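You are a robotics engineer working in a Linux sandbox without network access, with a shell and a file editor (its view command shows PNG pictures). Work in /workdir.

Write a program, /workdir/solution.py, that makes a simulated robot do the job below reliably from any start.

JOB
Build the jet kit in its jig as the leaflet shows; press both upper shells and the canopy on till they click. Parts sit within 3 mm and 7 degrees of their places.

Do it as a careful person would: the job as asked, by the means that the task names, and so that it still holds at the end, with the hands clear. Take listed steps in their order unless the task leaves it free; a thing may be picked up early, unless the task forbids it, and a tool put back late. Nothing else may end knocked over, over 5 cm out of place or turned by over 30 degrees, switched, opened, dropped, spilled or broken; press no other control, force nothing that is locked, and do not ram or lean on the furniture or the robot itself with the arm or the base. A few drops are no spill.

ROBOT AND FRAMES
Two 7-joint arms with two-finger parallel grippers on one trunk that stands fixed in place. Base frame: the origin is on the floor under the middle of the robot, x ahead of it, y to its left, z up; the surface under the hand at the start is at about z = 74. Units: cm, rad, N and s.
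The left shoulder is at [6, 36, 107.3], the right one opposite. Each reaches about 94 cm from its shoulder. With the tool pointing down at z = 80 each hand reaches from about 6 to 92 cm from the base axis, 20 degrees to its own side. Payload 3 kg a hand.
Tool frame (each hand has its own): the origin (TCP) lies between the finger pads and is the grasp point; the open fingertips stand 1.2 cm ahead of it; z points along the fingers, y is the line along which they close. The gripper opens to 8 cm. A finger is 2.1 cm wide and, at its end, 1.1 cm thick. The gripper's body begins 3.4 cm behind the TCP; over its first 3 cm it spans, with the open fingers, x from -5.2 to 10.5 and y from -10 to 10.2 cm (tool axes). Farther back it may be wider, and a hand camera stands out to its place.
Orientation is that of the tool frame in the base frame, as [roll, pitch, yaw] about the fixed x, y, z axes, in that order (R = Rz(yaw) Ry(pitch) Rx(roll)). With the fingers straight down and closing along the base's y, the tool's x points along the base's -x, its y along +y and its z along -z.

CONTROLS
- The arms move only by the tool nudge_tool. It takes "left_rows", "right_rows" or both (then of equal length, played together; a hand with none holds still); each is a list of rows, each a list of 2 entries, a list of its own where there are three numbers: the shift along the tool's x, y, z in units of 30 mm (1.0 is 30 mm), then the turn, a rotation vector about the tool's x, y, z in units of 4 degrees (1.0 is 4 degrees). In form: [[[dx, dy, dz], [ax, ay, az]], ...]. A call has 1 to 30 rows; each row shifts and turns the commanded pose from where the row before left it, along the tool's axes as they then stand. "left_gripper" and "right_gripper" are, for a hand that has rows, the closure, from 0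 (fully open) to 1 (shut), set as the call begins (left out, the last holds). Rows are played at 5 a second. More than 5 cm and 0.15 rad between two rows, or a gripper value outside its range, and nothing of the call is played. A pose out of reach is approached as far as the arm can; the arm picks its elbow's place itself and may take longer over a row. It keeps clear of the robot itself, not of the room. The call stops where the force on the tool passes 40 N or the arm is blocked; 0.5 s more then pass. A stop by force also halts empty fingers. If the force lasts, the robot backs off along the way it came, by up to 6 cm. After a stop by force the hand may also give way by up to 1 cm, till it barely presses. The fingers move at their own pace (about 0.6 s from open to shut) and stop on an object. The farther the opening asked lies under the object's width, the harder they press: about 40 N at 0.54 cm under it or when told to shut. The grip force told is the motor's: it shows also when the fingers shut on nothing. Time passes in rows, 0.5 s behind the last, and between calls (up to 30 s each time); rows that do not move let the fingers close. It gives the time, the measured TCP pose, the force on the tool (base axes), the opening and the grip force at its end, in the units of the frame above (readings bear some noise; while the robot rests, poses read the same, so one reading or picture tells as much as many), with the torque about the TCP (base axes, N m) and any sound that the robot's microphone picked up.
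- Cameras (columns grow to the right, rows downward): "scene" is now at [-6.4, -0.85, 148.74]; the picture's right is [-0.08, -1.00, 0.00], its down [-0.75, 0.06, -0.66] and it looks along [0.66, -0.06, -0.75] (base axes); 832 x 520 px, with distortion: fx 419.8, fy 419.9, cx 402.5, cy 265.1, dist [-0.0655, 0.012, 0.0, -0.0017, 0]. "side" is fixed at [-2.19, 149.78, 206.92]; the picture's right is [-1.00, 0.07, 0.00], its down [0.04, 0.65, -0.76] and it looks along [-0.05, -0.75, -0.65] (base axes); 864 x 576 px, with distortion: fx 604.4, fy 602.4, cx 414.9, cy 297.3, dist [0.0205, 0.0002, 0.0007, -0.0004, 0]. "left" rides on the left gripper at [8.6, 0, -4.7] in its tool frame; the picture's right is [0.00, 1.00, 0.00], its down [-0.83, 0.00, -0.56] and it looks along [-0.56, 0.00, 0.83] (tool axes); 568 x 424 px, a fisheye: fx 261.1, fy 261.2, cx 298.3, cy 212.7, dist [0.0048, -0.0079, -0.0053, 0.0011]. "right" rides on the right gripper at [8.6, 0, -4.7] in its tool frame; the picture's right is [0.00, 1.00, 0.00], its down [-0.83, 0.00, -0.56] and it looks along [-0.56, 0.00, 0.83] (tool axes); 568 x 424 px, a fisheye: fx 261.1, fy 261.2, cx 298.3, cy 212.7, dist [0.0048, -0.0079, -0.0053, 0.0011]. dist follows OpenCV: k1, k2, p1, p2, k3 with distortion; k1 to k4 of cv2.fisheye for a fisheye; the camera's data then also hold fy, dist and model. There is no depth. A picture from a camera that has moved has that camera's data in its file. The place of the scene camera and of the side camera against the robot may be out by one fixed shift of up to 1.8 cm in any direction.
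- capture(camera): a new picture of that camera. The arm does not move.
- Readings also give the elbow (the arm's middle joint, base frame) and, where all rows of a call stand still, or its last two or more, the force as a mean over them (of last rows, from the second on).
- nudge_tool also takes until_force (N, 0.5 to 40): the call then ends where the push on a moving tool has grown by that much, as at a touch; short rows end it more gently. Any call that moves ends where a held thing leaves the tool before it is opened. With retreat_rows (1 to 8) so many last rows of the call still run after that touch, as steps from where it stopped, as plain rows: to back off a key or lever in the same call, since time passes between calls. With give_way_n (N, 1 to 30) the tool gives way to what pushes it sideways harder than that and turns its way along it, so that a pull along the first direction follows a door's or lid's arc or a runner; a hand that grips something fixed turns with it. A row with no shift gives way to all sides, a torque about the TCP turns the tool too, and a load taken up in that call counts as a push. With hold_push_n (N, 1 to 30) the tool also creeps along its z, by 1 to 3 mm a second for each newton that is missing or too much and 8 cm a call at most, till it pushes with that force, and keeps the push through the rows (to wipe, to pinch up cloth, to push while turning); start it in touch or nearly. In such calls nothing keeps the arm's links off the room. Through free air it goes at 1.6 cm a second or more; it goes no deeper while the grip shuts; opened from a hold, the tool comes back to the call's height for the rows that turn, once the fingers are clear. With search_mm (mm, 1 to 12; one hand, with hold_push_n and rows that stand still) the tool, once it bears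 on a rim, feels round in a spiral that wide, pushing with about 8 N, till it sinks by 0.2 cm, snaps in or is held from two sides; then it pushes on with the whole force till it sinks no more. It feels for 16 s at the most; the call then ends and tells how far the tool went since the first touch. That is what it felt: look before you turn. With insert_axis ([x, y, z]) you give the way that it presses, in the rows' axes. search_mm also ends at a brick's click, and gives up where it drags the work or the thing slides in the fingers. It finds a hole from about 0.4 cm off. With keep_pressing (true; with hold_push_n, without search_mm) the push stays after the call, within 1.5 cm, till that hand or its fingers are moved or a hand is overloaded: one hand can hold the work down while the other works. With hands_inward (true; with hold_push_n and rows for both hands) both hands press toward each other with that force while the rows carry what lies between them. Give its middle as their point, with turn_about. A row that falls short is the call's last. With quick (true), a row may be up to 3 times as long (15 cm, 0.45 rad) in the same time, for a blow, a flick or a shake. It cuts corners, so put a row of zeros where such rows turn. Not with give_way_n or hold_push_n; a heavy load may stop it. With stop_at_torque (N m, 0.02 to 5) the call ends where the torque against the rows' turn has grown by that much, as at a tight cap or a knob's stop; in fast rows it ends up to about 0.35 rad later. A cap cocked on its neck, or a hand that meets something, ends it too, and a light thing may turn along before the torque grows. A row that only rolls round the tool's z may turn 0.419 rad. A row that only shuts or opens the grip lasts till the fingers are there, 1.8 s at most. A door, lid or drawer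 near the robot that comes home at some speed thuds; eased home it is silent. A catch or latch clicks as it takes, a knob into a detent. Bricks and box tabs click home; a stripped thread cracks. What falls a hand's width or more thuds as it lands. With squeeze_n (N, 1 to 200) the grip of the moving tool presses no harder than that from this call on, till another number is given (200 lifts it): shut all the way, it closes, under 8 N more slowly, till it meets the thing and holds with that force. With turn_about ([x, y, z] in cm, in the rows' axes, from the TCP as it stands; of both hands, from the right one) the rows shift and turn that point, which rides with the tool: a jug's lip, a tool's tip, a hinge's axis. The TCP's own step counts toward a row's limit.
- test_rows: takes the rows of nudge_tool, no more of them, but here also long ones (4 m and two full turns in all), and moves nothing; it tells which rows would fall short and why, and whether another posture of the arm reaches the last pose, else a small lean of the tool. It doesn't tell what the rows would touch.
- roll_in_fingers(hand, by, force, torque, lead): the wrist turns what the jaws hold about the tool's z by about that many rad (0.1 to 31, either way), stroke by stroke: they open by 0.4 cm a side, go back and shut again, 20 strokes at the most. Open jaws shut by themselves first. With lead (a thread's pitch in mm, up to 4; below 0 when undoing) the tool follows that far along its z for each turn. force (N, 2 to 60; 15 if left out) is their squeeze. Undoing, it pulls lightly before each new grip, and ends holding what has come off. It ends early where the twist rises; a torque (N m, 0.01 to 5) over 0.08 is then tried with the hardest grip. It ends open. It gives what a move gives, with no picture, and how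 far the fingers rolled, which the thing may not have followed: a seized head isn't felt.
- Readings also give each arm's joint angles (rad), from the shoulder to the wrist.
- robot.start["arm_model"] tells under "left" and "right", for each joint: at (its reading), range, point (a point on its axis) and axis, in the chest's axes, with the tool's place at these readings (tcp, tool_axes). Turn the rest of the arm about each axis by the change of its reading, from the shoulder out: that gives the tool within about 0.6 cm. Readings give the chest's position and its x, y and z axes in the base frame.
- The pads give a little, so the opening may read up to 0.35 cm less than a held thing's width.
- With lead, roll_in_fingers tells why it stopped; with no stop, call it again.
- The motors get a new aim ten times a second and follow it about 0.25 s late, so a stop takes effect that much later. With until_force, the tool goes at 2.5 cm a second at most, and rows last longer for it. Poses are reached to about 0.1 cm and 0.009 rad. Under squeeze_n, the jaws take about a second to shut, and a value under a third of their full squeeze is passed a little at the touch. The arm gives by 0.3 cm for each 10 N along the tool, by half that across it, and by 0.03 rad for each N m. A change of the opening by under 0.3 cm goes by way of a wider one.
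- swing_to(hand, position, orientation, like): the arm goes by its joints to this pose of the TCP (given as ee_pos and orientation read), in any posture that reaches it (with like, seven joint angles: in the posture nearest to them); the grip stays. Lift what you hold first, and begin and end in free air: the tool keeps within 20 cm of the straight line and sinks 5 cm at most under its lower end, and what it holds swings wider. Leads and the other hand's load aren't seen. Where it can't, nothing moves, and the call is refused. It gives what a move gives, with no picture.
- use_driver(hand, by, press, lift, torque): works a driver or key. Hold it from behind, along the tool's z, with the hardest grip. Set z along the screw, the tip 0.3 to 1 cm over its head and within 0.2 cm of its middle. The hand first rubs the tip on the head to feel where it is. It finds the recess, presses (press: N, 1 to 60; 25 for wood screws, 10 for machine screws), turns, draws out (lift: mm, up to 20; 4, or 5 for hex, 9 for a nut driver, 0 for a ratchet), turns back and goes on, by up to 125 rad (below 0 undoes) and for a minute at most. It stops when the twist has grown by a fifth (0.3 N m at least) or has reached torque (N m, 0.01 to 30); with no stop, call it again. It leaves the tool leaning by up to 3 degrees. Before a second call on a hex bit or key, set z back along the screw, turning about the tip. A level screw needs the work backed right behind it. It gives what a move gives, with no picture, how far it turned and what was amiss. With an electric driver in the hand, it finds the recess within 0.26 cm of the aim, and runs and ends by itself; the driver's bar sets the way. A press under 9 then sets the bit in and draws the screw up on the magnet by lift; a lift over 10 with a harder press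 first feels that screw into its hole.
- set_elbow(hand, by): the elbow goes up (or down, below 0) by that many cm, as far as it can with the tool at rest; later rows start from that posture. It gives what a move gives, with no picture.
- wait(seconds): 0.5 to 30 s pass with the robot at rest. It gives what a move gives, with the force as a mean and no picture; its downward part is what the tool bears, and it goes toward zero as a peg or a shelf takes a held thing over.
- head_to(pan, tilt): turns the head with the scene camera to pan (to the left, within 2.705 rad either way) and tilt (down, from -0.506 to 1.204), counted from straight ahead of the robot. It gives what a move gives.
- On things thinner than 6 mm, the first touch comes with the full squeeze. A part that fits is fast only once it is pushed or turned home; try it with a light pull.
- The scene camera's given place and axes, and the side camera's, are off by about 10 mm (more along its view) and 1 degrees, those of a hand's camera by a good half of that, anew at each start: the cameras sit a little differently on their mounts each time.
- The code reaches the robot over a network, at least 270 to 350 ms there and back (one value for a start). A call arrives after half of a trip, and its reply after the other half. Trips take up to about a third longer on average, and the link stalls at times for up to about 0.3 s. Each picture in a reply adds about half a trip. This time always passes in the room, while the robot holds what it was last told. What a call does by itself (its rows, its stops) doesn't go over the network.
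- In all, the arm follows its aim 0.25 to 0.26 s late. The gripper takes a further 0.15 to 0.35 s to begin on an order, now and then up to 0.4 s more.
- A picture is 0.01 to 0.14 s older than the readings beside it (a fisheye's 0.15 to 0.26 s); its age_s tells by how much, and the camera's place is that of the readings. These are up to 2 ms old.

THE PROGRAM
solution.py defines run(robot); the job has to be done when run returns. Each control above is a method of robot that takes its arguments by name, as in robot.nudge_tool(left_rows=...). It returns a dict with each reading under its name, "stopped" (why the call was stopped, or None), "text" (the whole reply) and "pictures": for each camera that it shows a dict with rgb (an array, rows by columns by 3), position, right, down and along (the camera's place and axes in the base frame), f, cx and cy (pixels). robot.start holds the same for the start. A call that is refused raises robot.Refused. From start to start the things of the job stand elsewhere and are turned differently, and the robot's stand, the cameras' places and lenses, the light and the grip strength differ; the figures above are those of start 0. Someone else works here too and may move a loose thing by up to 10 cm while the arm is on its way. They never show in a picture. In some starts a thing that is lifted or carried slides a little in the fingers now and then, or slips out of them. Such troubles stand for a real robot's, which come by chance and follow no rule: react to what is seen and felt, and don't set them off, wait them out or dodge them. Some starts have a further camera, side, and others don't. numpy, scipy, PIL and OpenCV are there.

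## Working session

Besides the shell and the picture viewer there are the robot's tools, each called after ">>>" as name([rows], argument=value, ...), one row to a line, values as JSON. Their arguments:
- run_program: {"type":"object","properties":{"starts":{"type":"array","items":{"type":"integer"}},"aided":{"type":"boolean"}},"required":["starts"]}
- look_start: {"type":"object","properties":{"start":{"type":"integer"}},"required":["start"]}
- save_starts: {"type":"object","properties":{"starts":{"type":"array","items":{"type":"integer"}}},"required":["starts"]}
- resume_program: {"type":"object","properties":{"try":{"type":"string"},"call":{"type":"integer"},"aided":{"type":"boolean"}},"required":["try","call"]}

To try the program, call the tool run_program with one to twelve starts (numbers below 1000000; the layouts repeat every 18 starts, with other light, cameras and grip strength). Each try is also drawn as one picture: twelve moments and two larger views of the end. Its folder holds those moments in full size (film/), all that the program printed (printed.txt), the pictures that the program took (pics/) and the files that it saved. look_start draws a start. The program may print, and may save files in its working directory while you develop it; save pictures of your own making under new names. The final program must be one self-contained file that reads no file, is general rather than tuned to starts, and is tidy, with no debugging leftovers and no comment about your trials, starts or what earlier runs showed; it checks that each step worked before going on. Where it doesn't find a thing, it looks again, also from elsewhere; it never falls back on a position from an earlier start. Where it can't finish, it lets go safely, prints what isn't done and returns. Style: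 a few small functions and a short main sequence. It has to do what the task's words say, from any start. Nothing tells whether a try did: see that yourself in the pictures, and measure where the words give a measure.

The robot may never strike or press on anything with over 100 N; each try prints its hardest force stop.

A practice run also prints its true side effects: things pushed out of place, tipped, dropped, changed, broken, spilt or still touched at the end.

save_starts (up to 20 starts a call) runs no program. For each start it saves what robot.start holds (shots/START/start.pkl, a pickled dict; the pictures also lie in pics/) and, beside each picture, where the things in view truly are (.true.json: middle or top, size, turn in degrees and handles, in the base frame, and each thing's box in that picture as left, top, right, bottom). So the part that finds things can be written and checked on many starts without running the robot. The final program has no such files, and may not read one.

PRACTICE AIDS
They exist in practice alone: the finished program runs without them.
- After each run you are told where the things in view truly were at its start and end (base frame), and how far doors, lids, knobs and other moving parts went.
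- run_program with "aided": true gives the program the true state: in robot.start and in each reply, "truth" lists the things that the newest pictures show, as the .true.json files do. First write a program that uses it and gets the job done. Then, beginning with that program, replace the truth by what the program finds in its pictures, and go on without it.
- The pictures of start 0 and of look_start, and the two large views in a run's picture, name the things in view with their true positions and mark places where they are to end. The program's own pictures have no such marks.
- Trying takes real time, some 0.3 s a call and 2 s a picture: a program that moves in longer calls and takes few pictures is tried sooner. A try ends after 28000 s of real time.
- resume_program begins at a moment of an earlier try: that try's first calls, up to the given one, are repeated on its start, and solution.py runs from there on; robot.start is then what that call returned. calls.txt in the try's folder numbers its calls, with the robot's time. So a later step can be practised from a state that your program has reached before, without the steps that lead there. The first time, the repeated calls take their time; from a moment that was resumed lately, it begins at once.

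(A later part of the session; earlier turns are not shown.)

>>> run_program(starts=[108,110,114,116,111,113,119,123], aided=true)

```text
start 108: the program ran to its end; ended at 2954 s after 1472 calls; force stops 0; side effects: none; picture: runs/036_start108/film.png
truly, at the start (base frame, cm): nose ballast middle [56.5, 39.0, 74.7], turned -143.0 degrees; cockpit tub middle [46.5, -14.3, 75.0], turned 83.0 degrees; ejection seat middle [47.3, 2.3, 75.5], turned -3.0 degrees; ejection seat middle [47.2, -8.3, 75.5], turned -111.0 degrees; air intake middle [64.4, 16.6, 76.1], turned -160.0 degrees; jet engine middle [54.5, -11.2, 76.0], turned -180.0 degrees; exhaust nozzle middle [53.0, -29.1, 76.1], turned 18.0 degrees; port kit wing middle [72.8, -31.0, 76.7], turned -90.0 degrees; tail fin middle [52.5, -41.9, 77.9], turned -90.0 degrees; air intake middle [57.7, 7.2, 76.1], turned -148.0 degrees; jet engine middle [54.5, -21.0, 76.0], turned -180.0 degrees; exhaust nozzle middle [53.0, -34.9, 76.1], turned 18.0 degrees; starboard kit wing middle [71.7, -41.0, 76.7], turned -90.0 degrees; tail fin middle [57.3, -41.9, 77.9], turned -90.0 degrees; spar carrier middle [72.7, 22.0, 76.2], turned -90.0 degrees; tailplane middle [71.9, 35.8, 75.9], turned -151.0 degrees
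truly, at the end (base frame, cm): nose ballast middle [65.5, 13.1, 75.7], turned 104.0 degrees; cockpit tub middle [65.6, 4.0, 78.6], turned -90.0 degrees; ejection seat middle [65.6, 5.3, 79.5], turned -90.0 degrees; ejection seat middle [65.6, 2.5, 79.5], turned -90.0 degrees; air intake middle [62.5, 2.4, 78.7], turned -90.0 degrees; jet engine middle [67.4, -11.0, 78.6], turned 180.0 degrees; exhaust nozzle middle [53.0, -29.1, 76.1], turned 18.0 degrees; port kit wing middle [72.8, -31.0, 76.7], turned -90.0 degrees; tail fin middle [52.5, -41.9, 77.9], turned -90.0 degrees; air intake middle [68.6, 2.4, 78.7], turned -90.0 degrees; jet engine middle [64.0, -11.0, 78.6], turned 180.0 degrees; exhaust nozzle middle [53.0, -34.9, 76.1], turned 18.0 degrees; starboard kit wing middle [71.7, -41.0, 76.7], turned -90.0 degrees; tail fin middle [57.3, -41.9, 77.9], turned -90.0 degrees; spar carrier middle [65.5, -5.4, 78.8], turned -90.0 degrees; tailplane middle [65.6, -18.1, 78.5], turned -90.0 degrees
Trying again, as I let go.
Trying again, as I let go.
Trying again, as the ballast does not sit in the fingers as it should.
Trying again, as the ballast does not sit in the fingers as it should.
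Trying again, as the ballast does not sit in the fingers as it should.
Trying again, as the ballast does not sit in the fingers as it should.
Trying again, as the ballast does not sit in the fingers as it should.
Trying again, as the ballast does not sit in the fingers as it should.
Trying again, as the ballast does not sit in the fingers as it should.
Trying again, as the ballast does not sit in the fingers as it should.
Trying again, as the ballast does not sit in the fingers as it should.
Trying again, as I let go.
Trying again, as I let go.
Trying again, as I let go.
Trying again, as I let go.
Trying again, as I let go.
Trying again, as I let go.
Trying again, as I let go.
Trying again, as I let go.
Stopped, as dev stop. Not fitted: ballast, front shell, rear shell, fin, fin, canopy, nozzle, nozzle, nose cone, starboard wing, port wing.

start 110: the program ran to its end; ended at 2400 s after 1168 calls; force stops 0; side effects: none; picture: runs/036_start110/film.png
truly, at the start (base frame, cm): nose ballast middle [76.5, 4.6, 75.7], turned 39.0 degrees; cockpit tub middle [42.1, 6.5, 75.0], turned 90.0 degrees; ejection seat middle [53.6, -23.9, 76.5], turned -44.0 degrees; ejection seat middle [75.4, -2.1, 76.5], turned -4.0 degrees; air intake middle [49.3, 35.4, 75.1], turned -16.0 degrees; jet engine middle [49.5, -16.2, 76.0], turned -180.0 degrees; exhaust nozzle middle [48.0, -34.1, 76.1], turned 18.0 degrees; port kit wing middle [67.8, -36.0, 76.7], turned -90.0 degrees; tail fin middle [47.5, -46.9, 77.9], turned -90.0 degrees; air intake middle [63.1, 20.0, 76.1], turned 62.0 degrees; jet engine middle [49.5, -26.0, 76.0], turned -180.0 degrees; exhaust nozzle middle [48.0, -39.9, 76.1], turned 18.0 degrees; starboard kit wing middle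 [66.7, -46.0, 76.7], turned -90.0 degrees; tail fin middle [52.3, -46.9, 77.9], turned -90.0 degrees; spar carrier middle [72.0, 17.6, 76.2], turned -26.0 degrees; tailplane middle [70.0, 34.2, 75.0], turned -82.0 degrees
truly, at the end (base frame, cm): nose ballast middle [60.4, 3.6, 78.3], turned 91.0 degrees; cockpit tub middle [60.5, -0.9, 78.6], turned -90.0 degrees; ejection seat middle [60.5, -2.4, 79.5], turned -90.0 degrees; ejection seat middle [60.5, 0.4, 79.5], turned -90.0 degrees; air intake middle [57.4, -2.6, 78.7], turned -90.0 degrees; jet engine middle [62.1, -15.9, 78.6], turned 0.0 degrees; exhaust nozzle middle [48.0, -34.1, 76.1], turned 18.0 degrees; port kit wing middle [67.8, -36.0, 76.7], turned -90.0 degrees; tail fin middle [47.5, -46.9, 77.9], turned -90.0 degrees; air intake middle [63.6, -2.6, 78.7], turned -90.0 degrees; jet engine middle [55.4, -23.2, 76.0], turned -1.0 degrees; exhaust nozzle middle [48.0, -39.9, 76.1], turned 18.0 degrees; starboard kit wing middle [66.7, -46.0, 76.7], turned -90.0 degrees; tail fin middle [52.3, -46.9, 77.9], turned -90.0 degrees; spar carrier middle [60.5, -10.3, 78.8], turned -90.0 degrees; tailplane middle [60.6, -23.1, 78.5], turned -90.0 degrees
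Trying again, as I let go.
Trying again, as I let go.
Trying again, as I let go.
Trying again, as I let go.
Trying again, as I let go.
Trying again, as I let go.
Trying again, as I let go.
Trying again, as I let go.
Trying again, as no hand can get at the engine.
Trying again, as no hand can get at the engine.
Trying again, as no hand can get at the engine.
Trying again, as no hand can get at the engine.
Trying again, as no hand can get at the engine.
Trying again, as no hand can get at the engine.
Trying again, as no hand can get at the engine.
Trying again, as no hand can get at the engine.
Trying again, as no hand can get at the engine.
Trying again, as I let go.
Trying again, as I let go.
Stopped, as dev stop. Not fitted: engine, front shell, rear shell, fin, fin, canopy, nozzle, nozzle, nose cone, starboard wing, port wing.

start 114: the program ran to its end; ended at 2147 s after 1046 calls; force stops 0; side effects: none; picture: runs/036_start114/film.png
truly, at the start (base frame, cm): nose ballast middle [48.6, 4.5, 75.7], turned 144.0 degrees; cockpit tub middle [53.0, 10.8, 76.0], turned 6.0 degrees; ejection seat middle [46.1, -17.0, 75.5], turned -64.0 degrees; ejection seat middle [46.1, 31.5, 74.7], turned -163.0 degrees; air intake middle [72.1, 26.0, 76.1], turned -75.0 degrees; jet engine middle [54.5, -1.2, 76.0], turned -180.0 degrees; exhaust nozzle middle [53.0, -19.1, 76.1], turned 18.0 degrees; port kit wing middle [72.8, -21.0, 76.7], turned -90.0 degrees; tail fin middle [52.5, -31.9, 77.9], turned -90.0 degrees; air intake middle [81.7, 49.9, 74.7], turned -32.0 degrees; jet engine middle [54.5, -11.0, 76.0], turned -180.0 degrees; exhaust nozzle middle [53.0, -24.9, 76.1], turned 18.0 degrees; starboard kit wing middle [71.7, -31.0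, 76.7], turned -90.0 degrees; tail fin middle [57.3, -31.9, 77.9], turned -90.0 degrees; spar carrier middle [80.2, 33.1, 76.2], turned -85.0 degrees; tailplane middle [69.3, 50.9, 75.1], turned -165.0 degrees
truly, at the end (base frame, cm): nose ballast middle [65.5, 18.6, 78.3], turned -91.0 degrees; cockpit tub middle [65.5, 14.0, 78.6], turned -90.0 degrees; ejection seat middle [65.5, 12.4, 79.5], turned -89.0 degrees; ejection seat middle [65.5, 15.2, 79.5], turned -90.0 degrees; air intake middle [68.6, 12.3, 78.7], turned -90.0 degrees; jet engine middle [67.0, -1.0, 78.6], turned 0.0 degrees; exhaust nozzle middle [53.0, -19.1, 76.1], turned 18.0 degrees; port kit wing middle [72.8, -21.0, 76.7], turned -90.0 degrees; tail fin middle [52.5, -31.9, 77.9], turned -90.0 degrees; air intake middle [62.4, 12.4, 78.7], turned -90.0 degrees; jet engine middle [63.8, -1.0, 78.6], turned 0.0 degrees; exhaust nozzle middle [53.0, -24.9, 76.1], turned 18.0 degrees; starboard kit wing middle [71.7, -31.0, 76.7], turned -90.0 degrees; tail fin middle [57.3, -31.9, 77.9], turned -90.0 degrees; spar carrier middle [65.4, 4.6, 78.8], turned 90.0 degrees; tailplane middle [65.4, -8.1, 78.5], turned -90.0 degrees
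Trying again, as I let go.
Trying again, as I let go.
Trying again, as I let go.
Trying again, as I let go.
Trying again, as I let go.
Trying again, as I let go.
Trying again, as I let go.
Trying again, as I let go.
Trying again, as I let go.
Trying again, as I let go.
Stopped, as dev stop. Not fitted: front shell, rear shell, fin, fin, canopy, nozzle, nozzle, nose cone, starboard wing, port wing.

start 116: the program ran to its end; ended at 3647 s after 1798 calls; force stops 0; side effects: none; picture: runs/036_start116/film.png
truly, at the start (base frame, cm): nose ballast middle [58.8, 6.2, 75.7], turned 8.0 degrees; cockpit tub middle [51.4, 10.1, 76.0], turned 82.0 degrees; ejection seat middle [61.8, 30.2, 76.5], turned -5.0 degrees; ejection seat middle [59.8, -27.0, 76.5], turned 131.0 degrees; air intake middle [72.7, 24.2, 76.1], turned 115.0 degrees; jet engine middle [54.5, -1.2, 76.0], turned -180.0 degrees; exhaust nozzle middle [53.0, -19.1, 76.1], turned 18.0 degrees; port kit wing middle [72.8, -21.0, 76.7], turned -90.0 degrees; tail fin middle [52.5, -31.9, 77.9], turned -90.0 degrees; air intake middle [78.9, 17.9, 76.1], turned 25.0 degrees; jet engine middle [54.5, -11.0, 76.0], turned -180.0 degrees; exhaust nozzle middle [53.0, -24.9, 76.1], turned 18.0 degrees; starboard kit wing middle [71.7, -31.0, 76.7], turned -90.0 degrees; tail fin middle [57.3, -31.9, 77.9], turned -90.0 degrees; spar carrier middle [72.7, 32.0, 76.2], turned -90.0 degrees; tailplane middle [51.2, 45.6, 75.9], turned 180.0 degrees
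truly, at the end (base frame, cm): nose ballast middle [65.5, 18.5, 78.3], turned 90.0 degrees; cockpit tub middle [65.4, 13.9, 78.6], turned -90.0 degrees; ejection seat middle [65.4, 15.2, 79.5], turned -90.0 degrees; ejection seat middle [65.4, 12.4, 79.5], turned -90.0 degrees; air intake middle [62.4, 12.3, 78.7], turned -90.0 degrees; jet engine middle [67.1, -1.0, 78.6], turned 0.0 degrees; exhaust nozzle middle [53.0, -19.1, 76.1], turned 104.0 degrees; port kit wing middle [72.9, -21.0, 76.7], turned -90.0 degrees; tail fin middle [52.5, -31.9, 77.9], turned -90.0 degrees; air intake middle [68.5, 12.3, 78.7], turned -90.0 degrees; jet engine middle [63.7, -1.0, 78.6], turned 0.0 degrees; exhaust nozzle middle [53.0, -24.9, 76.1], turned 106.0 degrees; starboard kit wing middle [71.7, -31.0, 76.7], turned -90.0 degrees; tail fin middle [57.3, -31.9, 77.9], turned -90.0 degrees; spar carrier middle [51.6, 7.3, 76.2], turned -28.0 degrees; tailplane middle [65.4, -8.2, 78.5], turned -90.0 degrees
Trying again, as I let go.
Trying again, as I let go.
Trying again, as I let go.
Trying again, as I let go.
Trying again, as I let go.
Trying again, as I let go.
Trying again, as I let go.
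Trying again, as I let go.
Trying again, as I let go.
Trying again, as I let go.
Trying again, as the spar does not go in.
Trying again, as the spar does not go in.
Trying again, as the spar does not go in.
Trying again, as the spar does not go in.
Trying again, as the spar does not go in.
Trying again, as the spar does not go in.
Trying again, as the fingers did not close on the spar.
Trying again, as the fingers did not close on the spar.
Trying again, as the fingers did not close on the spar.
Stopped, as dev stop. Not fitted: spar, front shell, rear shell, fin, fin, canopy, nozzle, nozzle, nose cone, starboard wing, port wing.

start 111: the program ran to its end; ended at 3602 s after 1632 calls; force stops 0; side effects: none; picture: runs/036_start111/film.png
truly, at the start (base frame, cm): nose ballast middle [38.8, 12.8, 75.7], turned 0.0 degrees; cockpit tub middle [34.0, 7.0, 76.0], turned -1.0 degrees; ejection seat middle [64.2, 6.9, 76.5], turned 120.0 degrees; ejection seat middle [33.6, -28.6, 76.5], turned -10.0 degrees; air intake middle [58.1, 46.4, 75.1], turned 155.0 degrees; jet engine middle [39.5, -6.2, 76.0], turned 180.0 degrees; exhaust nozzle middle [38.0, -24.1, 76.1], turned 18.0 degrees; port kit wing middle [57.8, -26.0, 76.7], turned -90.0 degrees; tail fin middle [37.5, -37.0, 77.9], turned -90.0 degrees; air intake middle [31.1, 14.4, 74.7], turned 65.0 degrees; jet engine middle [39.5, -16.0, 76.0], turned 180.0 degrees; exhaust nozzle middle [38.0, -29.9, 76.1], turned 18.0 degrees; starboard kit wing middle [56.7, -36.0, 76.7], turned -90.0 degrees; tail fin middle [42.3, -37.0, 77.9], turned -90.0 degrees; spar carrier middle [55.6, 27.6, 76.2], turned 112.0 degrees; tailplane middle [56.7, 37.0, 75.9], turned -90.0 degrees
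truly, at the end (base frame, cm): nose ballast middle [38.8, 12.8, 75.7], turned 0.0 degrees; cockpit tub middle [34.0, 7.0, 76.0], turned -1.0 degrees; ejection seat middle [64.2, 6.9, 76.5], turned 120.0 degrees; ejection seat middle [33.6, -28.6, 76.5], turned -10.0 degrees; air intake middle [58.1, 46.4, 75.1], turned 155.0 degrees; jet engine middle [39.4, -6.2, 76.0], turned 0.0 degrees; exhaust nozzle middle [52.3, -15.3, 78.7], turned 0.0 degrees; port kit wing middle [40.6, -1.5, 78.4], turned -90.0 degrees; tail fin middle [37.5, -36.9, 77.9], turned -90.0 degrees; air intake middle [31.1, 14.4, 74.7], turned 65.0 degrees; jet engine middle [39.5, -16.0, 76.0], turned 0.0 degrees; exhaust nozzle middle [48.9, -15.3, 78.7], turned 0.0 degrees; starboard kit wing middle [60.6, -1.5, 78.4], turned -90.0 degrees; tail fin middle [52.8, -22.1, 75.2], turned -94.0 degrees; spar carrier middle [50.6, -0.4, 78.8], turned 90.0 degrees; tailplane middle [50.6, -13.1, 78.5], turned -90.0 degrees
Trying again, as I let go.
Trying again, as I let go.
Trying again, as I let go.
Trying again, as no hand can get at the fin.
Trying again, as no hand can get at the fin.
Trying again, as no hand can get at the fin.
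Trying again, as no hand can get at the fin.
Trying again, as no hand can get at the fin.
Trying again, as no hand can get at the fin.
Trying again, as no hand can get at the fin.
Trying again, as no hand can get at the fin.
Trying again, as no hand can get at the fin.
Trying again, as I let go.
Trying again, as I let go.
Trying again, as I let go.
Trying again, as I let go.
Trying again, as I let go.
Trying again, as the starboard wing does not sit in the fingers as it should.
Trying again, as I let go.
Trying again, as the port wing does not sit in the fingers as it should.
The jet is built.

start 113: the program ran to its end; ended at 6030 s after 2595 calls; force stops 0; side effects: kit seat1 on the floor; picture: runs/036_start113/film.png
truly, at the start (base frame, cm): nose ballast middle [75.4, 8.3, 75.7], turned -8.0 degrees; cockpit tub middle [54.8, 34.3, 76.0], turned -99.0 degrees; ejection seat middle [58.4, -23.3, 76.5], turned -68.0 degrees; ejection seat middle [44.0, -8.0, 76.5], turned 66.0 degrees; air intake middle [62.5, 20.2, 76.1], turned 179.0 degrees; jet engine middle [49.5, -6.2, 76.0], turned -180.0 degrees; exhaust nozzle middle [48.0, -24.1, 76.1], turned 18.0 degrees; port kit wing middle [67.8, -26.0, 76.7], turned -90.0 degrees; tail fin middle [47.5, -36.9, 77.9], turned -90.0 degrees; air intake middle [46.7, 6.3, 76.1], turned 125.0 degrees; jet engine middle [49.5, -16.0, 76.0], turned -180.0 degrees; exhaust nozzle middle [48.0, -29.9, 76.1], turned 18.0 degrees; starboard kit wing middle [66.7, -36.0, 76.7], turned -90.0 degrees; tail fin middle [52.3, -36.9, 77.9], turned -90.0 degrees; spar carrier middle [74.0, 29.8, 76.2], turned 107.0 degrees; tailplane middle [72.0, 47.6, 74.9], turned 49.0 degrees
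truly, at the end (base frame, cm): nose ballast middle [75.5, 8.4, 75.7], turned -8.0 degrees; cockpit tub middle [54.9, 34.4, 76.0], turned -99.0 degrees; ejection seat middle [58.6, -23.1, 76.5], turned -68.0 degrees; ejection seat middle [19.9, -57.3, 0.7], turned 126.0 degrees; air intake middle [58.9, 17.7, 76.1], turned -144.0 degrees; jet engine middle [49.6, -4.8, 76.0], turned -178.0 degrees; exhaust nozzle middle [62.5, -15.2, 78.7], turned 0.0 degrees; port kit wing middle [50.7, -1.3, 78.3], turned -90.0 degrees; tail fin middle [50.0, -40.0, 75.4], turned -152.0 degrees; air intake middle [46.8, 6.4, 76.1], turned 125.0 degrees; jet engine middle [49.8, -16.0, 76.0], turned -180.0 degrees; exhaust nozzle middle [59.1, -15.2, 78.7], turned 0.0 degrees; starboard kit wing middle [76.0, -19.3, 75.5], turned -94.0 degrees; tail fin middle [65.5, -19.2, 75.2], turned -80.0 degrees; spar carrier middle [60.7, -0.3, 78.8], turned 90.0 degrees; tailplane middle [60.8, -13.0, 78.5], turned -90.0 degrees
Trying again, as I let go.
Trying again, as I let go.
Trying again, as I let go.
Trying again, as no hand can get at the fin.
Trying again, as no hand can get at the fin.
Trying again, as no hand can get at the fin.
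Trying again, as I let go.
Trying again, as no hand can get at the fin.
Trying again, as no hand can get at the fin.
Trying again, as no hand can get at the fin.
Trying again, as no hand can get at the fin.
Trying again, as no hand can get at the fin.
Trying again, as no hand can get at the fin.
Trying again, as no hand can get at the fin.
Trying again, as no hand can get at the fin.
Trying again, as no hand can get at the fin.
Trying again, as I let go.
Trying again, as no hand can get at the canopy.
Trying again, as no hand can get at the canopy.
Trying again, as no hand can get at the canopy.
Trying again, as no hand can get at the canopy.
Trying again, as no hand can get at the canopy.
Trying again, as no hand can get at the canopy.
Trying again, as no hand can get at the canopy.
Trying again, as I let go.
Trying again, as I let go.
Trying again, as no hand can get at the intake.
Trying again, as no hand can get at the intake.
Trying again, as no hand can get at the intake.
Trying again, as no hand can get at the intake.
Trying again, as no hand can get at the intake.
Trying again, as no hand can get at the intake.
Trying again, as no hand can get at the intake.
Trying again, as no hand can get at the intake.
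Trying again, as no hand can get at the intake.
Trying again, as no hand can get at the intake.
Trying again, as I let go.
Trying again, as no hand can get at the starboard wing.
Trying again, as no hand can get at the starboard wing.
Trying again, as no hand can get at the starboard wing.
Trying again, as no hand can get at the starboard wing.
Trying again, as no hand can get at the starboard wing.
Trying again, as no hand can get at the starboard wing.
Trying again, as no hand can get at the starboard wing.
Trying again, as no hand can get at the starboard wing.
Trying again, as no hand can get at the starboard wing.
Trying again, as I let go.
Trying again, as the fingers did not close on the port wing.
Trying again, as the fingers met something on their way round the port wing.
The jet is built.

start 119: the program crashed; ended at 2130 s after 1009 calls; force stops 0; side effects: none; picture: runs/036_start119/film.png
truly, at the start (base frame, cm): nose ballast middle [64.4, 15.5, 75.7], turned -9.0 degrees; cockpit tub middle [47.1, 27.8, 75.7], turned -55.0 degrees; ejection seat middle [71.6, -23.2, 76.5], turned 21.0 degrees; ejection seat middle [46.0, -6.6, 75.5], turned -56.0 degrees; air intake middle [64.0, 39.4, 75.1], turned 164.0 degrees; jet engine middle [54.5, -11.2, 76.0], turned -180.0 degrees; exhaust nozzle middle [53.0, -29.1, 76.1], turned 18.0 degrees; port kit wing middle [72.8, -31.0, 76.7], turned -90.0 degrees; tail fin middle [52.5, -41.9, 77.9], turned -90.0 degrees; air intake middle [79.4, 21.5, 76.1], turned 77.0 degrees; jet engine middle [54.5, -21.0, 76.0], turned -180.0 degrees; exhaust nozzle middle [53.0, -34.9, 76.1], turned 18.0 degrees; starboard kit wing middle [71.7, -41.0, 76.7], turned -90.0 degrees; tail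 fin middle [57.3, -41.9, 77.9], turned -90.0 degrees; spar carrier middle [66.4, 28.4, 76.2], turned -177.0 degrees; tailplane middle [79.5, 33.4, 75.9], turned 54.0 degrees
truly, at the end (base frame, cm): nose ballast middle [64.4, 15.5, 75.7], turned -9.0 degrees; cockpit tub middle [47.1, 27.8, 75.7], turned -56.0 degrees; ejection seat middle [71.6, -23.2, 76.5], turned 21.0 degrees; ejection seat middle [46.0, -6.6, 75.5], turned -56.0 degrees; air intake middle [64.0, 39.4, 75.1], turned 164.0 degrees; jet engine middle [54.5, -11.2, 76.0], turned -180.0 degrees; exhaust nozzle middle [53.0, -29.1, 76.1], turned 80.0 degrees; port kit wing middle [72.9, -30.9, 76.7], turned -89.0 degrees; tail fin middle [52.5, -41.9, 77.9], turned -90.0 degrees; air intake middle [79.4, 21.5, 76.1], turned 77.0 degrees; jet engine middle [54.5, -21.0, 76.0], turned -180.0 degrees; exhaust nozzle middle [53.0, -34.9, 76.1], turned 73.0 degrees; starboard kit wing middle [71.7, -41.0, 76.7], turned -89.0 degrees; tail fin middle [65.1, -33.9, 76.1], turned -88.0 degrees; spar carrier middle [65.4, -5.3, 78.8], turned -90.0 degrees; tailplane middle [65.4, -18.1, 78.5], turned -90.0 degrees
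g again, as no hand can get at the fin.
Trying again, as no hand can get at the fin.
Trying again, as no hand can get at the fin.
Trying again, as no hand can get at the fin.
Trying again, as no hand can get at the fin.
Trying again, as no hand can get at the fin.
Trying again, as no hand can get at the fin.
Trying again, as no hand can get at the fin.
Trying again, as no hand can get at the fin.
Trying again, as no hand can get at the fin.
Trying again, as I let go.
Traceback (most recent call last):
  File "solution.py", line 2352, in run
    try: _run(robot)
         ~~~~^^^^^^^
  File "solution.py", line 2251, in run
    build(bench, OUTSIDE)
    ~~~~~^^^^^^^^^^^^^^^^
  File "solution.py", line 2237, in build
    fit(bench, step)
    ~~~^^^^^^^^^^^^^
  File "solution.py", line 2379, in fit
    try: _dfit(b, step)
         ~~~~~^^^^^^^^^
  File "solution.py", line 2338, in fit
    pickle.dump(freeze(b), open(f's{i:02d}.pkl', 'wb')); note('---', i, step.kind); _fit(b, step)
                                                                                    ~~~~^^^^^^^^^
  File "solution.py", line 2216, in fit
    if not persist(bench, 10, attempt, thing, step):
           ~~~~~~~^^^^^^^^^^^^^^^^^^^^^^^^^^^^^^^^^
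  File "solution.py", line 2169, in persist
    if action(bench, *arguments):
       ~~~~~~^^^^^^^^^^^^^^^^^^^
  File "solution.py", line 2199, in attempt
    shift(bench, thing, step)
    ~~~~~^^^^^^^^^^^^^^^^^^^^
  File "solution.py", line 2083, in shift
    plan = interim_plan(bench, thing, thing.where, step)
  File "solution.py", line 1779, in interim_plan
    if not best_plan(bench, thing, start, start) or not fitting_plan(bench, thing, bench.place(step), step):
           ~~~~~~~~~^^^^^^^^^^^^^^^^^^^^^^^^^^^^
  File "solution.py", line 1718, in best_plan
    choices, plans = list(families(thing.kind, start, goal)), []
                     ~~~~^^^^^^^^^^^^^^^^^^^^^^^^^^^^^^^^^^^
  File "solution.py", line 1695, in families
    for family in grips(kind, pinch, lean):
                  ~~~~~^^^^^^^^^^^^^^^^^^^
  File "solution.py", line 1154, in grips
    ends = np.sort(local[under_pads(local, .1), 1])[[0, -1]]
           ~~~~~~~~~~~~~~~~~~~~~~~~~~~~~~~~~~~~~~~~^^^^^^^^^
IndexError: index 0 is out of bounds for axis 0 with size 0

start 123: the program ran to its end; ended at 3912 s after 1782 calls; force stops 1, the hardest at 40 N; side effects: none; picture: runs/036_start123/film.png
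truly, at the start (base frame, cm): nose ballast middle [50.7, 20.2, 75.7], turned 155.0 degrees; cockpit tub middle [39.1, 15.9, 76.0], turned -61.0 degrees; ejection seat middle [32.1, -21.8, 75.5], turned 102.0 degrees; ejection seat middle [45.7, 26.7, 76.5], turned 119.0 degrees; air intake middle [63.6, 20.5, 76.1], turned 101.0 degrees; jet engine middle [39.5, -6.2, 76.0], turned -180.0 degrees; exhaust nozzle middle [38.0, -24.1, 76.1], turned 18.0 degrees; port kit wing middle [57.8, -26.0, 76.7], turned -90.0 degrees; tail fin middle [37.5, -36.9, 77.9], turned -90.0 degrees; air intake middle [60.0, 44.4, 74.7], turned -40.0 degrees; jet engine middle [39.5, -16.0, 76.0], turned -180.0 degrees; exhaust nozzle middle [38.0, -29.9, 76.1], turned 18.0 degrees; starboard kit wing middle [56.7, -36.0, 76.7], turned -90.0 degrees; tail fin middle [42.3, -36.9, 77.9], turned -90.0 degrees; spar carrier middle [57.7, 27.0, 76.2], turned -90.0 degrees; tailplane middle [47.8, 41.3, 75.9], turned 24.0 degrees
truly, at the end (base frame, cm): nose ballast middle [50.8, 20.2, 75.7], turned 155.0 degrees; cockpit tub middle [39.2, 15.9, 76.0], turned -61.0 degrees; ejection seat middle [32.1, -21.8, 75.5], turned 102.0 degrees; ejection seat middle [45.8, 26.7, 76.5], turned 119.0 degrees; air intake middle [63.7, 20.5, 76.1], turned 101.0 degrees; jet engine middle [39.7, -6.2, 76.0], turned -180.0 degrees; exhaust nozzle middle [52.3, -15.2, 78.7], turned -180.0 degrees; port kit wing middle [53.1, -18.8, 76.6], turned -99.0 degrees; tail fin middle [37.7, -37.0, 77.9], turned -90.0 degrees; air intake middle [60.0, 44.4, 74.7], turned -40.0 degrees; jet engine middle [39.6, -16.0, 76.0], turned 0.0 degrees; exhaust nozzle middle [48.9, -15.2, 78.7], turned 0.0 degrees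; starboard kit wing middle [60.6, -1.2, 78.3], turned -89.0 degrees; tail fin middle [52.0, -25.1, 75.2], turned -83.0 degrees; spar carrier middle [50.6, -0.3, 78.8], turned -89.0 degrees; tailplane middle [50.7, -13.1, 78.5], turned -88.0 degrees
Trying again, as I let go.
Trying again, as I let go.
Trying again, as I let go.
Trying again, as no hand can get at the fin.
Trying again, as no hand can get at the fin.
Trying again, as no hand can get at the fin.
Trying again, as no hand can get at the fin.
Trying again, as no hand can get at the fin.
Trying again, as I let go.
Trying again, as I let go.
Trying again, as I let go.
Trying again, as I let go.
Trying again, as I let go.
Trying again, as I let go.
Trying again, as no hand can get at the port wing.
Trying again, as no hand can get at the port wing.
Trying again, as no hand can get at the port wing.
Trying again, as no hand can get at the port wing.
Trying again, as no hand can get at the port wing.
Trying again, as no hand can get at the port wing.
Trying again, as no hand can get at the port wing.
Trying again, as no hand can get at the port wing.
Trying again, as no hand can get at the port wing.
The jet is built.
```

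```bash
cd /workdir && for s in 108 110 114 116 111 113 119 123; do echo "== $s"; grep -E "DROP|FAIL|EXC| end |shove" runs/036_start$s/notes.txt | cut -c1-130; done
```

```text
== 108
66 DROP tub 0/29 (13.1 -17.2 5.8) 0.02
162 DROP ballast 17/24 (-8.8 0.1 8.9) 0.00
543 FAIL ballast the ballast could not be fitted
579 DROP seat 13/18 (-5.3 0.1 7.0) 0.00
808 DROP seat 5/12 (-2.4 -0.1 7.9) 0.00
915 DROP intake 1/15 (-5.9 -4.8 10.0) 0.00
1010 DROP intake 1/16 (-14.0 -1.5 8.7) 0.00
1104 DROP engine 0/9 (10.5 -4.9 7.1) 0.00
1204 DROP engine 1/9 (13.7 -4.1 7.3) 0.02
1309 DROP rear shell 25/33 (-8.0 12.0 13.0) 0.00
1388 DROP spar 2/14 (-11.8 5.6 8.8) 0.00
1472 end rss442 pics430 cpu463 real2465
== 110
64 DROP tub 16/31 (-7.7 -5.6 7.4) 0.03
152 DROP ballast 8/13 (-8.5 -0.1 5.3) 0.00
237 DROP seat 8/18 (-5.7 2.3 8.9) 0.00
336 DROP seat 4/12 (1.1 -0.1 7.5) 0.00
439 DROP intake 5/27 (-19.1 4.1 8.6) 0.00
523 DROP intake 9/17 (-6.0 -2.2 9.2) 0.01
622 DROP engine 3/9 (10.9 1.4 6.9) 0.01
736 DROP engine 2/9 (11.0 -1.8 7.1) 0.00
956 FAIL engine the engine could not be fitted
985 DROP rear shell 0/24 (9.6 11.4 9.9) 0.00
1083 DROP spar 2/16 (-13.2 8.8 10.0) 0.00
1168 end rss441 pics357 cpu334 real1979
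== 114
70 DROP tub 2/18 (-1.8 -8.3 5.2) 0.00
151 DROP ballast 7/14 (-8.8 -0.3 8.5) 0.00
246 DROP seat 20/27 (3.0 -13.0 7.7) 0.01
337 DROP seat 1/15 (21.2 -14.0 7.8) 0.00
429 DROP intake 0/9 (-9.1 4.4 7.0) 0.00
548 DROP intake 6/20 (-14.2 7.7 8.4) 0.01
678 DROP engine 2/9 (11.1 1.7 7.0) 0.02
780 DROP engine 4/10 (11.1 -1.8 8.7) 0.00
878 DROP rear shell 6/11 (-8.0 11.9 3.9) 0.00
951 DROP spar 6/15 (-0.5 4.3 8.3) 0.02
1046 end rss442 pics309 cpu344 real1932
== 116
68 DROP tub 5/29 (0.2 -10.2 6.8) 0.00
168 DROP ballast 2/20 (1.2 -5.0 8.3) 0.00
261 DROP seat 7/18 (-11.4 -0.4 8.9) 0.01
420 DROP seat 19/26 (-2.4 -0.2 9.0) 0.00
535 DROP intake 3/21 (-5.7 10.6 7.2) 0.00
615 DROP intake 28/34 (-2.3 -2.9 8.6) 0.00
748 DROP engine 4/9 (10.9 1.8 5.8) 0.01
818 DROP engine 5/10 (10.9 -1.7 6.0) 0.00
921 DROP rear shell 1/11 (-0.3 12.8 8.5) 0.01
1042 DROP spar 5/15 (-1.0 2.7 9.9) 0.00
1782 FAIL spar the spar could not be fitted
1798 end rss443 pics410 cpu435 real3096
== 111
182 DROP front shell 4/14 (-14.8 -3.6 8.8) 0.00
326 DROP rear shell 4/31 (-38.8 3.0 10.2) 0.01
449 DROP fin 7/14 (16.5 2.8 11.6) 0.00
802 FAIL fin the fin could not be fitted
907 FAIL fin the fin is nowhere to be seen
937 DROP canopy 1/10 (-6.1 4.0 9.9) 0.00
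1037 DROP nozzle 3/9 (22.8 1.5 7.2) 0.00
1145 DROP nozzle 3/10 (22.6 -1.6 7.2) 0.01
1253 DROP nose cone 1/9 (-14.8 -3.3 6.6) 0.00
1361 DROP starboard wing 7/15 (10.8 14.2 7.1) 0.01
1506 DROP port wing 9/15 (7.2 -14.1 6.5) 0.00
1632 end rss455 pics536 cpu797 real3320
== 113
166 DROP front shell 3/16 (-27.9 -1.5 8.4) 0.01
260 DROP rear shell 1/19 (-25.7 8.0 9.6) 0.00
362 DROP fin 7/14 (16.5 2.5 11.3) 0.02
725 FAIL fin the fin is nowhere to be seen
751 DROP fin 1/14 (36.4 -9.0 11.7) 0.00
1119 FAIL fin the fin could not be fitted
1150 DROP canopy 10/17 (-8.1 -0.7 8.3) 0.00
1196 shove canopy (-0.8 -0.6 0.0) (-16.6 2.5 3.9)
1243 shove canopy (-0.5 -0.9 0.0) (-15.2 -1.3 3.7)
1412 FAIL canopy the canopy could not be fitted
1445 DROP nozzle 0/9 (25.8 -5.4 7.0) 0.01
1546 DROP nozzle 2/10 (25.2 -3.7 7.2) 0.02
1592 shove nozzle (-0.5 -0.9 0.0) (25.7 -2.9 1.5)
1842 FAIL nose cone the nose cone could not be fitted
1881 DROP starboard wing 6/15 (14.2 15.0 7.0) 0.01
2150 FAIL starboard wing the starboard wing could not be fitted
2186 DROP port wing 8/15 (6.9 -13.9 8.4) 0.00
2595 end rss463 pics948 cpu1247 real4861
== 119
213 DROP front shell 10/29 (-5.0 -7.5 8.8) 0.00
307 DROP rear shell 25/31 (9.2 -0.0 12.6) 0.02
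425 DROP fin 5/14 (23.7 1.5 11.5) 0.00
693 FAIL fin the fin could not be fitted
895 FAIL fin the fin could not be fitted
931 DROP canopy 8/15 (-9.8 -0.2 8.3) 0.02
1009 end rss442 pics329 cpu393 real1991
== 123
159 shove front shell (-0.9 0.3 0.0) (-31.5 -14.0 3.1)
203 DROP front shell 0/15 (-30.9 -16.4 9.3) 0.01
286 DROP rear shell 11/21 (-1.1 7.1 10.2) 0.00
405 DROP fin 5/13 (20.5 1.5 11.6) 0.00
473 shove fin (0.2 1.0 0.0) (32.6 -0.0 2.6)
523 shove fin (0.5 0.9 0.0) (31.9 -1.3 2.6)
570 shove fin (-0.5 -0.9 0.0) (25.2 2.6 1.4)
610 shove fin (-0.5 -0.9 0.0) (25.2 2.6 1.4)
652 shove fin (0.2 -1.0 0.0) (23.0 -0.1 1.4)
789 FAIL fin the fin could not be fitted
939 FAIL fin the fin is nowhere to be seen
966 DROP canopy 0/20 (-3.7 -15.3 9.8) 0.00
1054 DROP nozzle 4/9 (22.6 1.5 4.4) 0.00
1163 DROP nozzle 1/10 (27.5 -5.9 7.2) 0.00
1265 DROP nose cone 1/9 (-15.2 -3.3 7.1) 0.00
1374 DROP starboard wing 2/15 (28.9 12.7 7.2) 0.02
1420 shove starboard wing (1.0 0.0 0.0) (37.0 2.5 3.7)
1499 DROP port wing 4/16 (16.4 -2.2 8.9) 0.00
1766 FAIL port wing the port wing could not be fitted
1782 end rss452 pics612 cpu734 real3368
```

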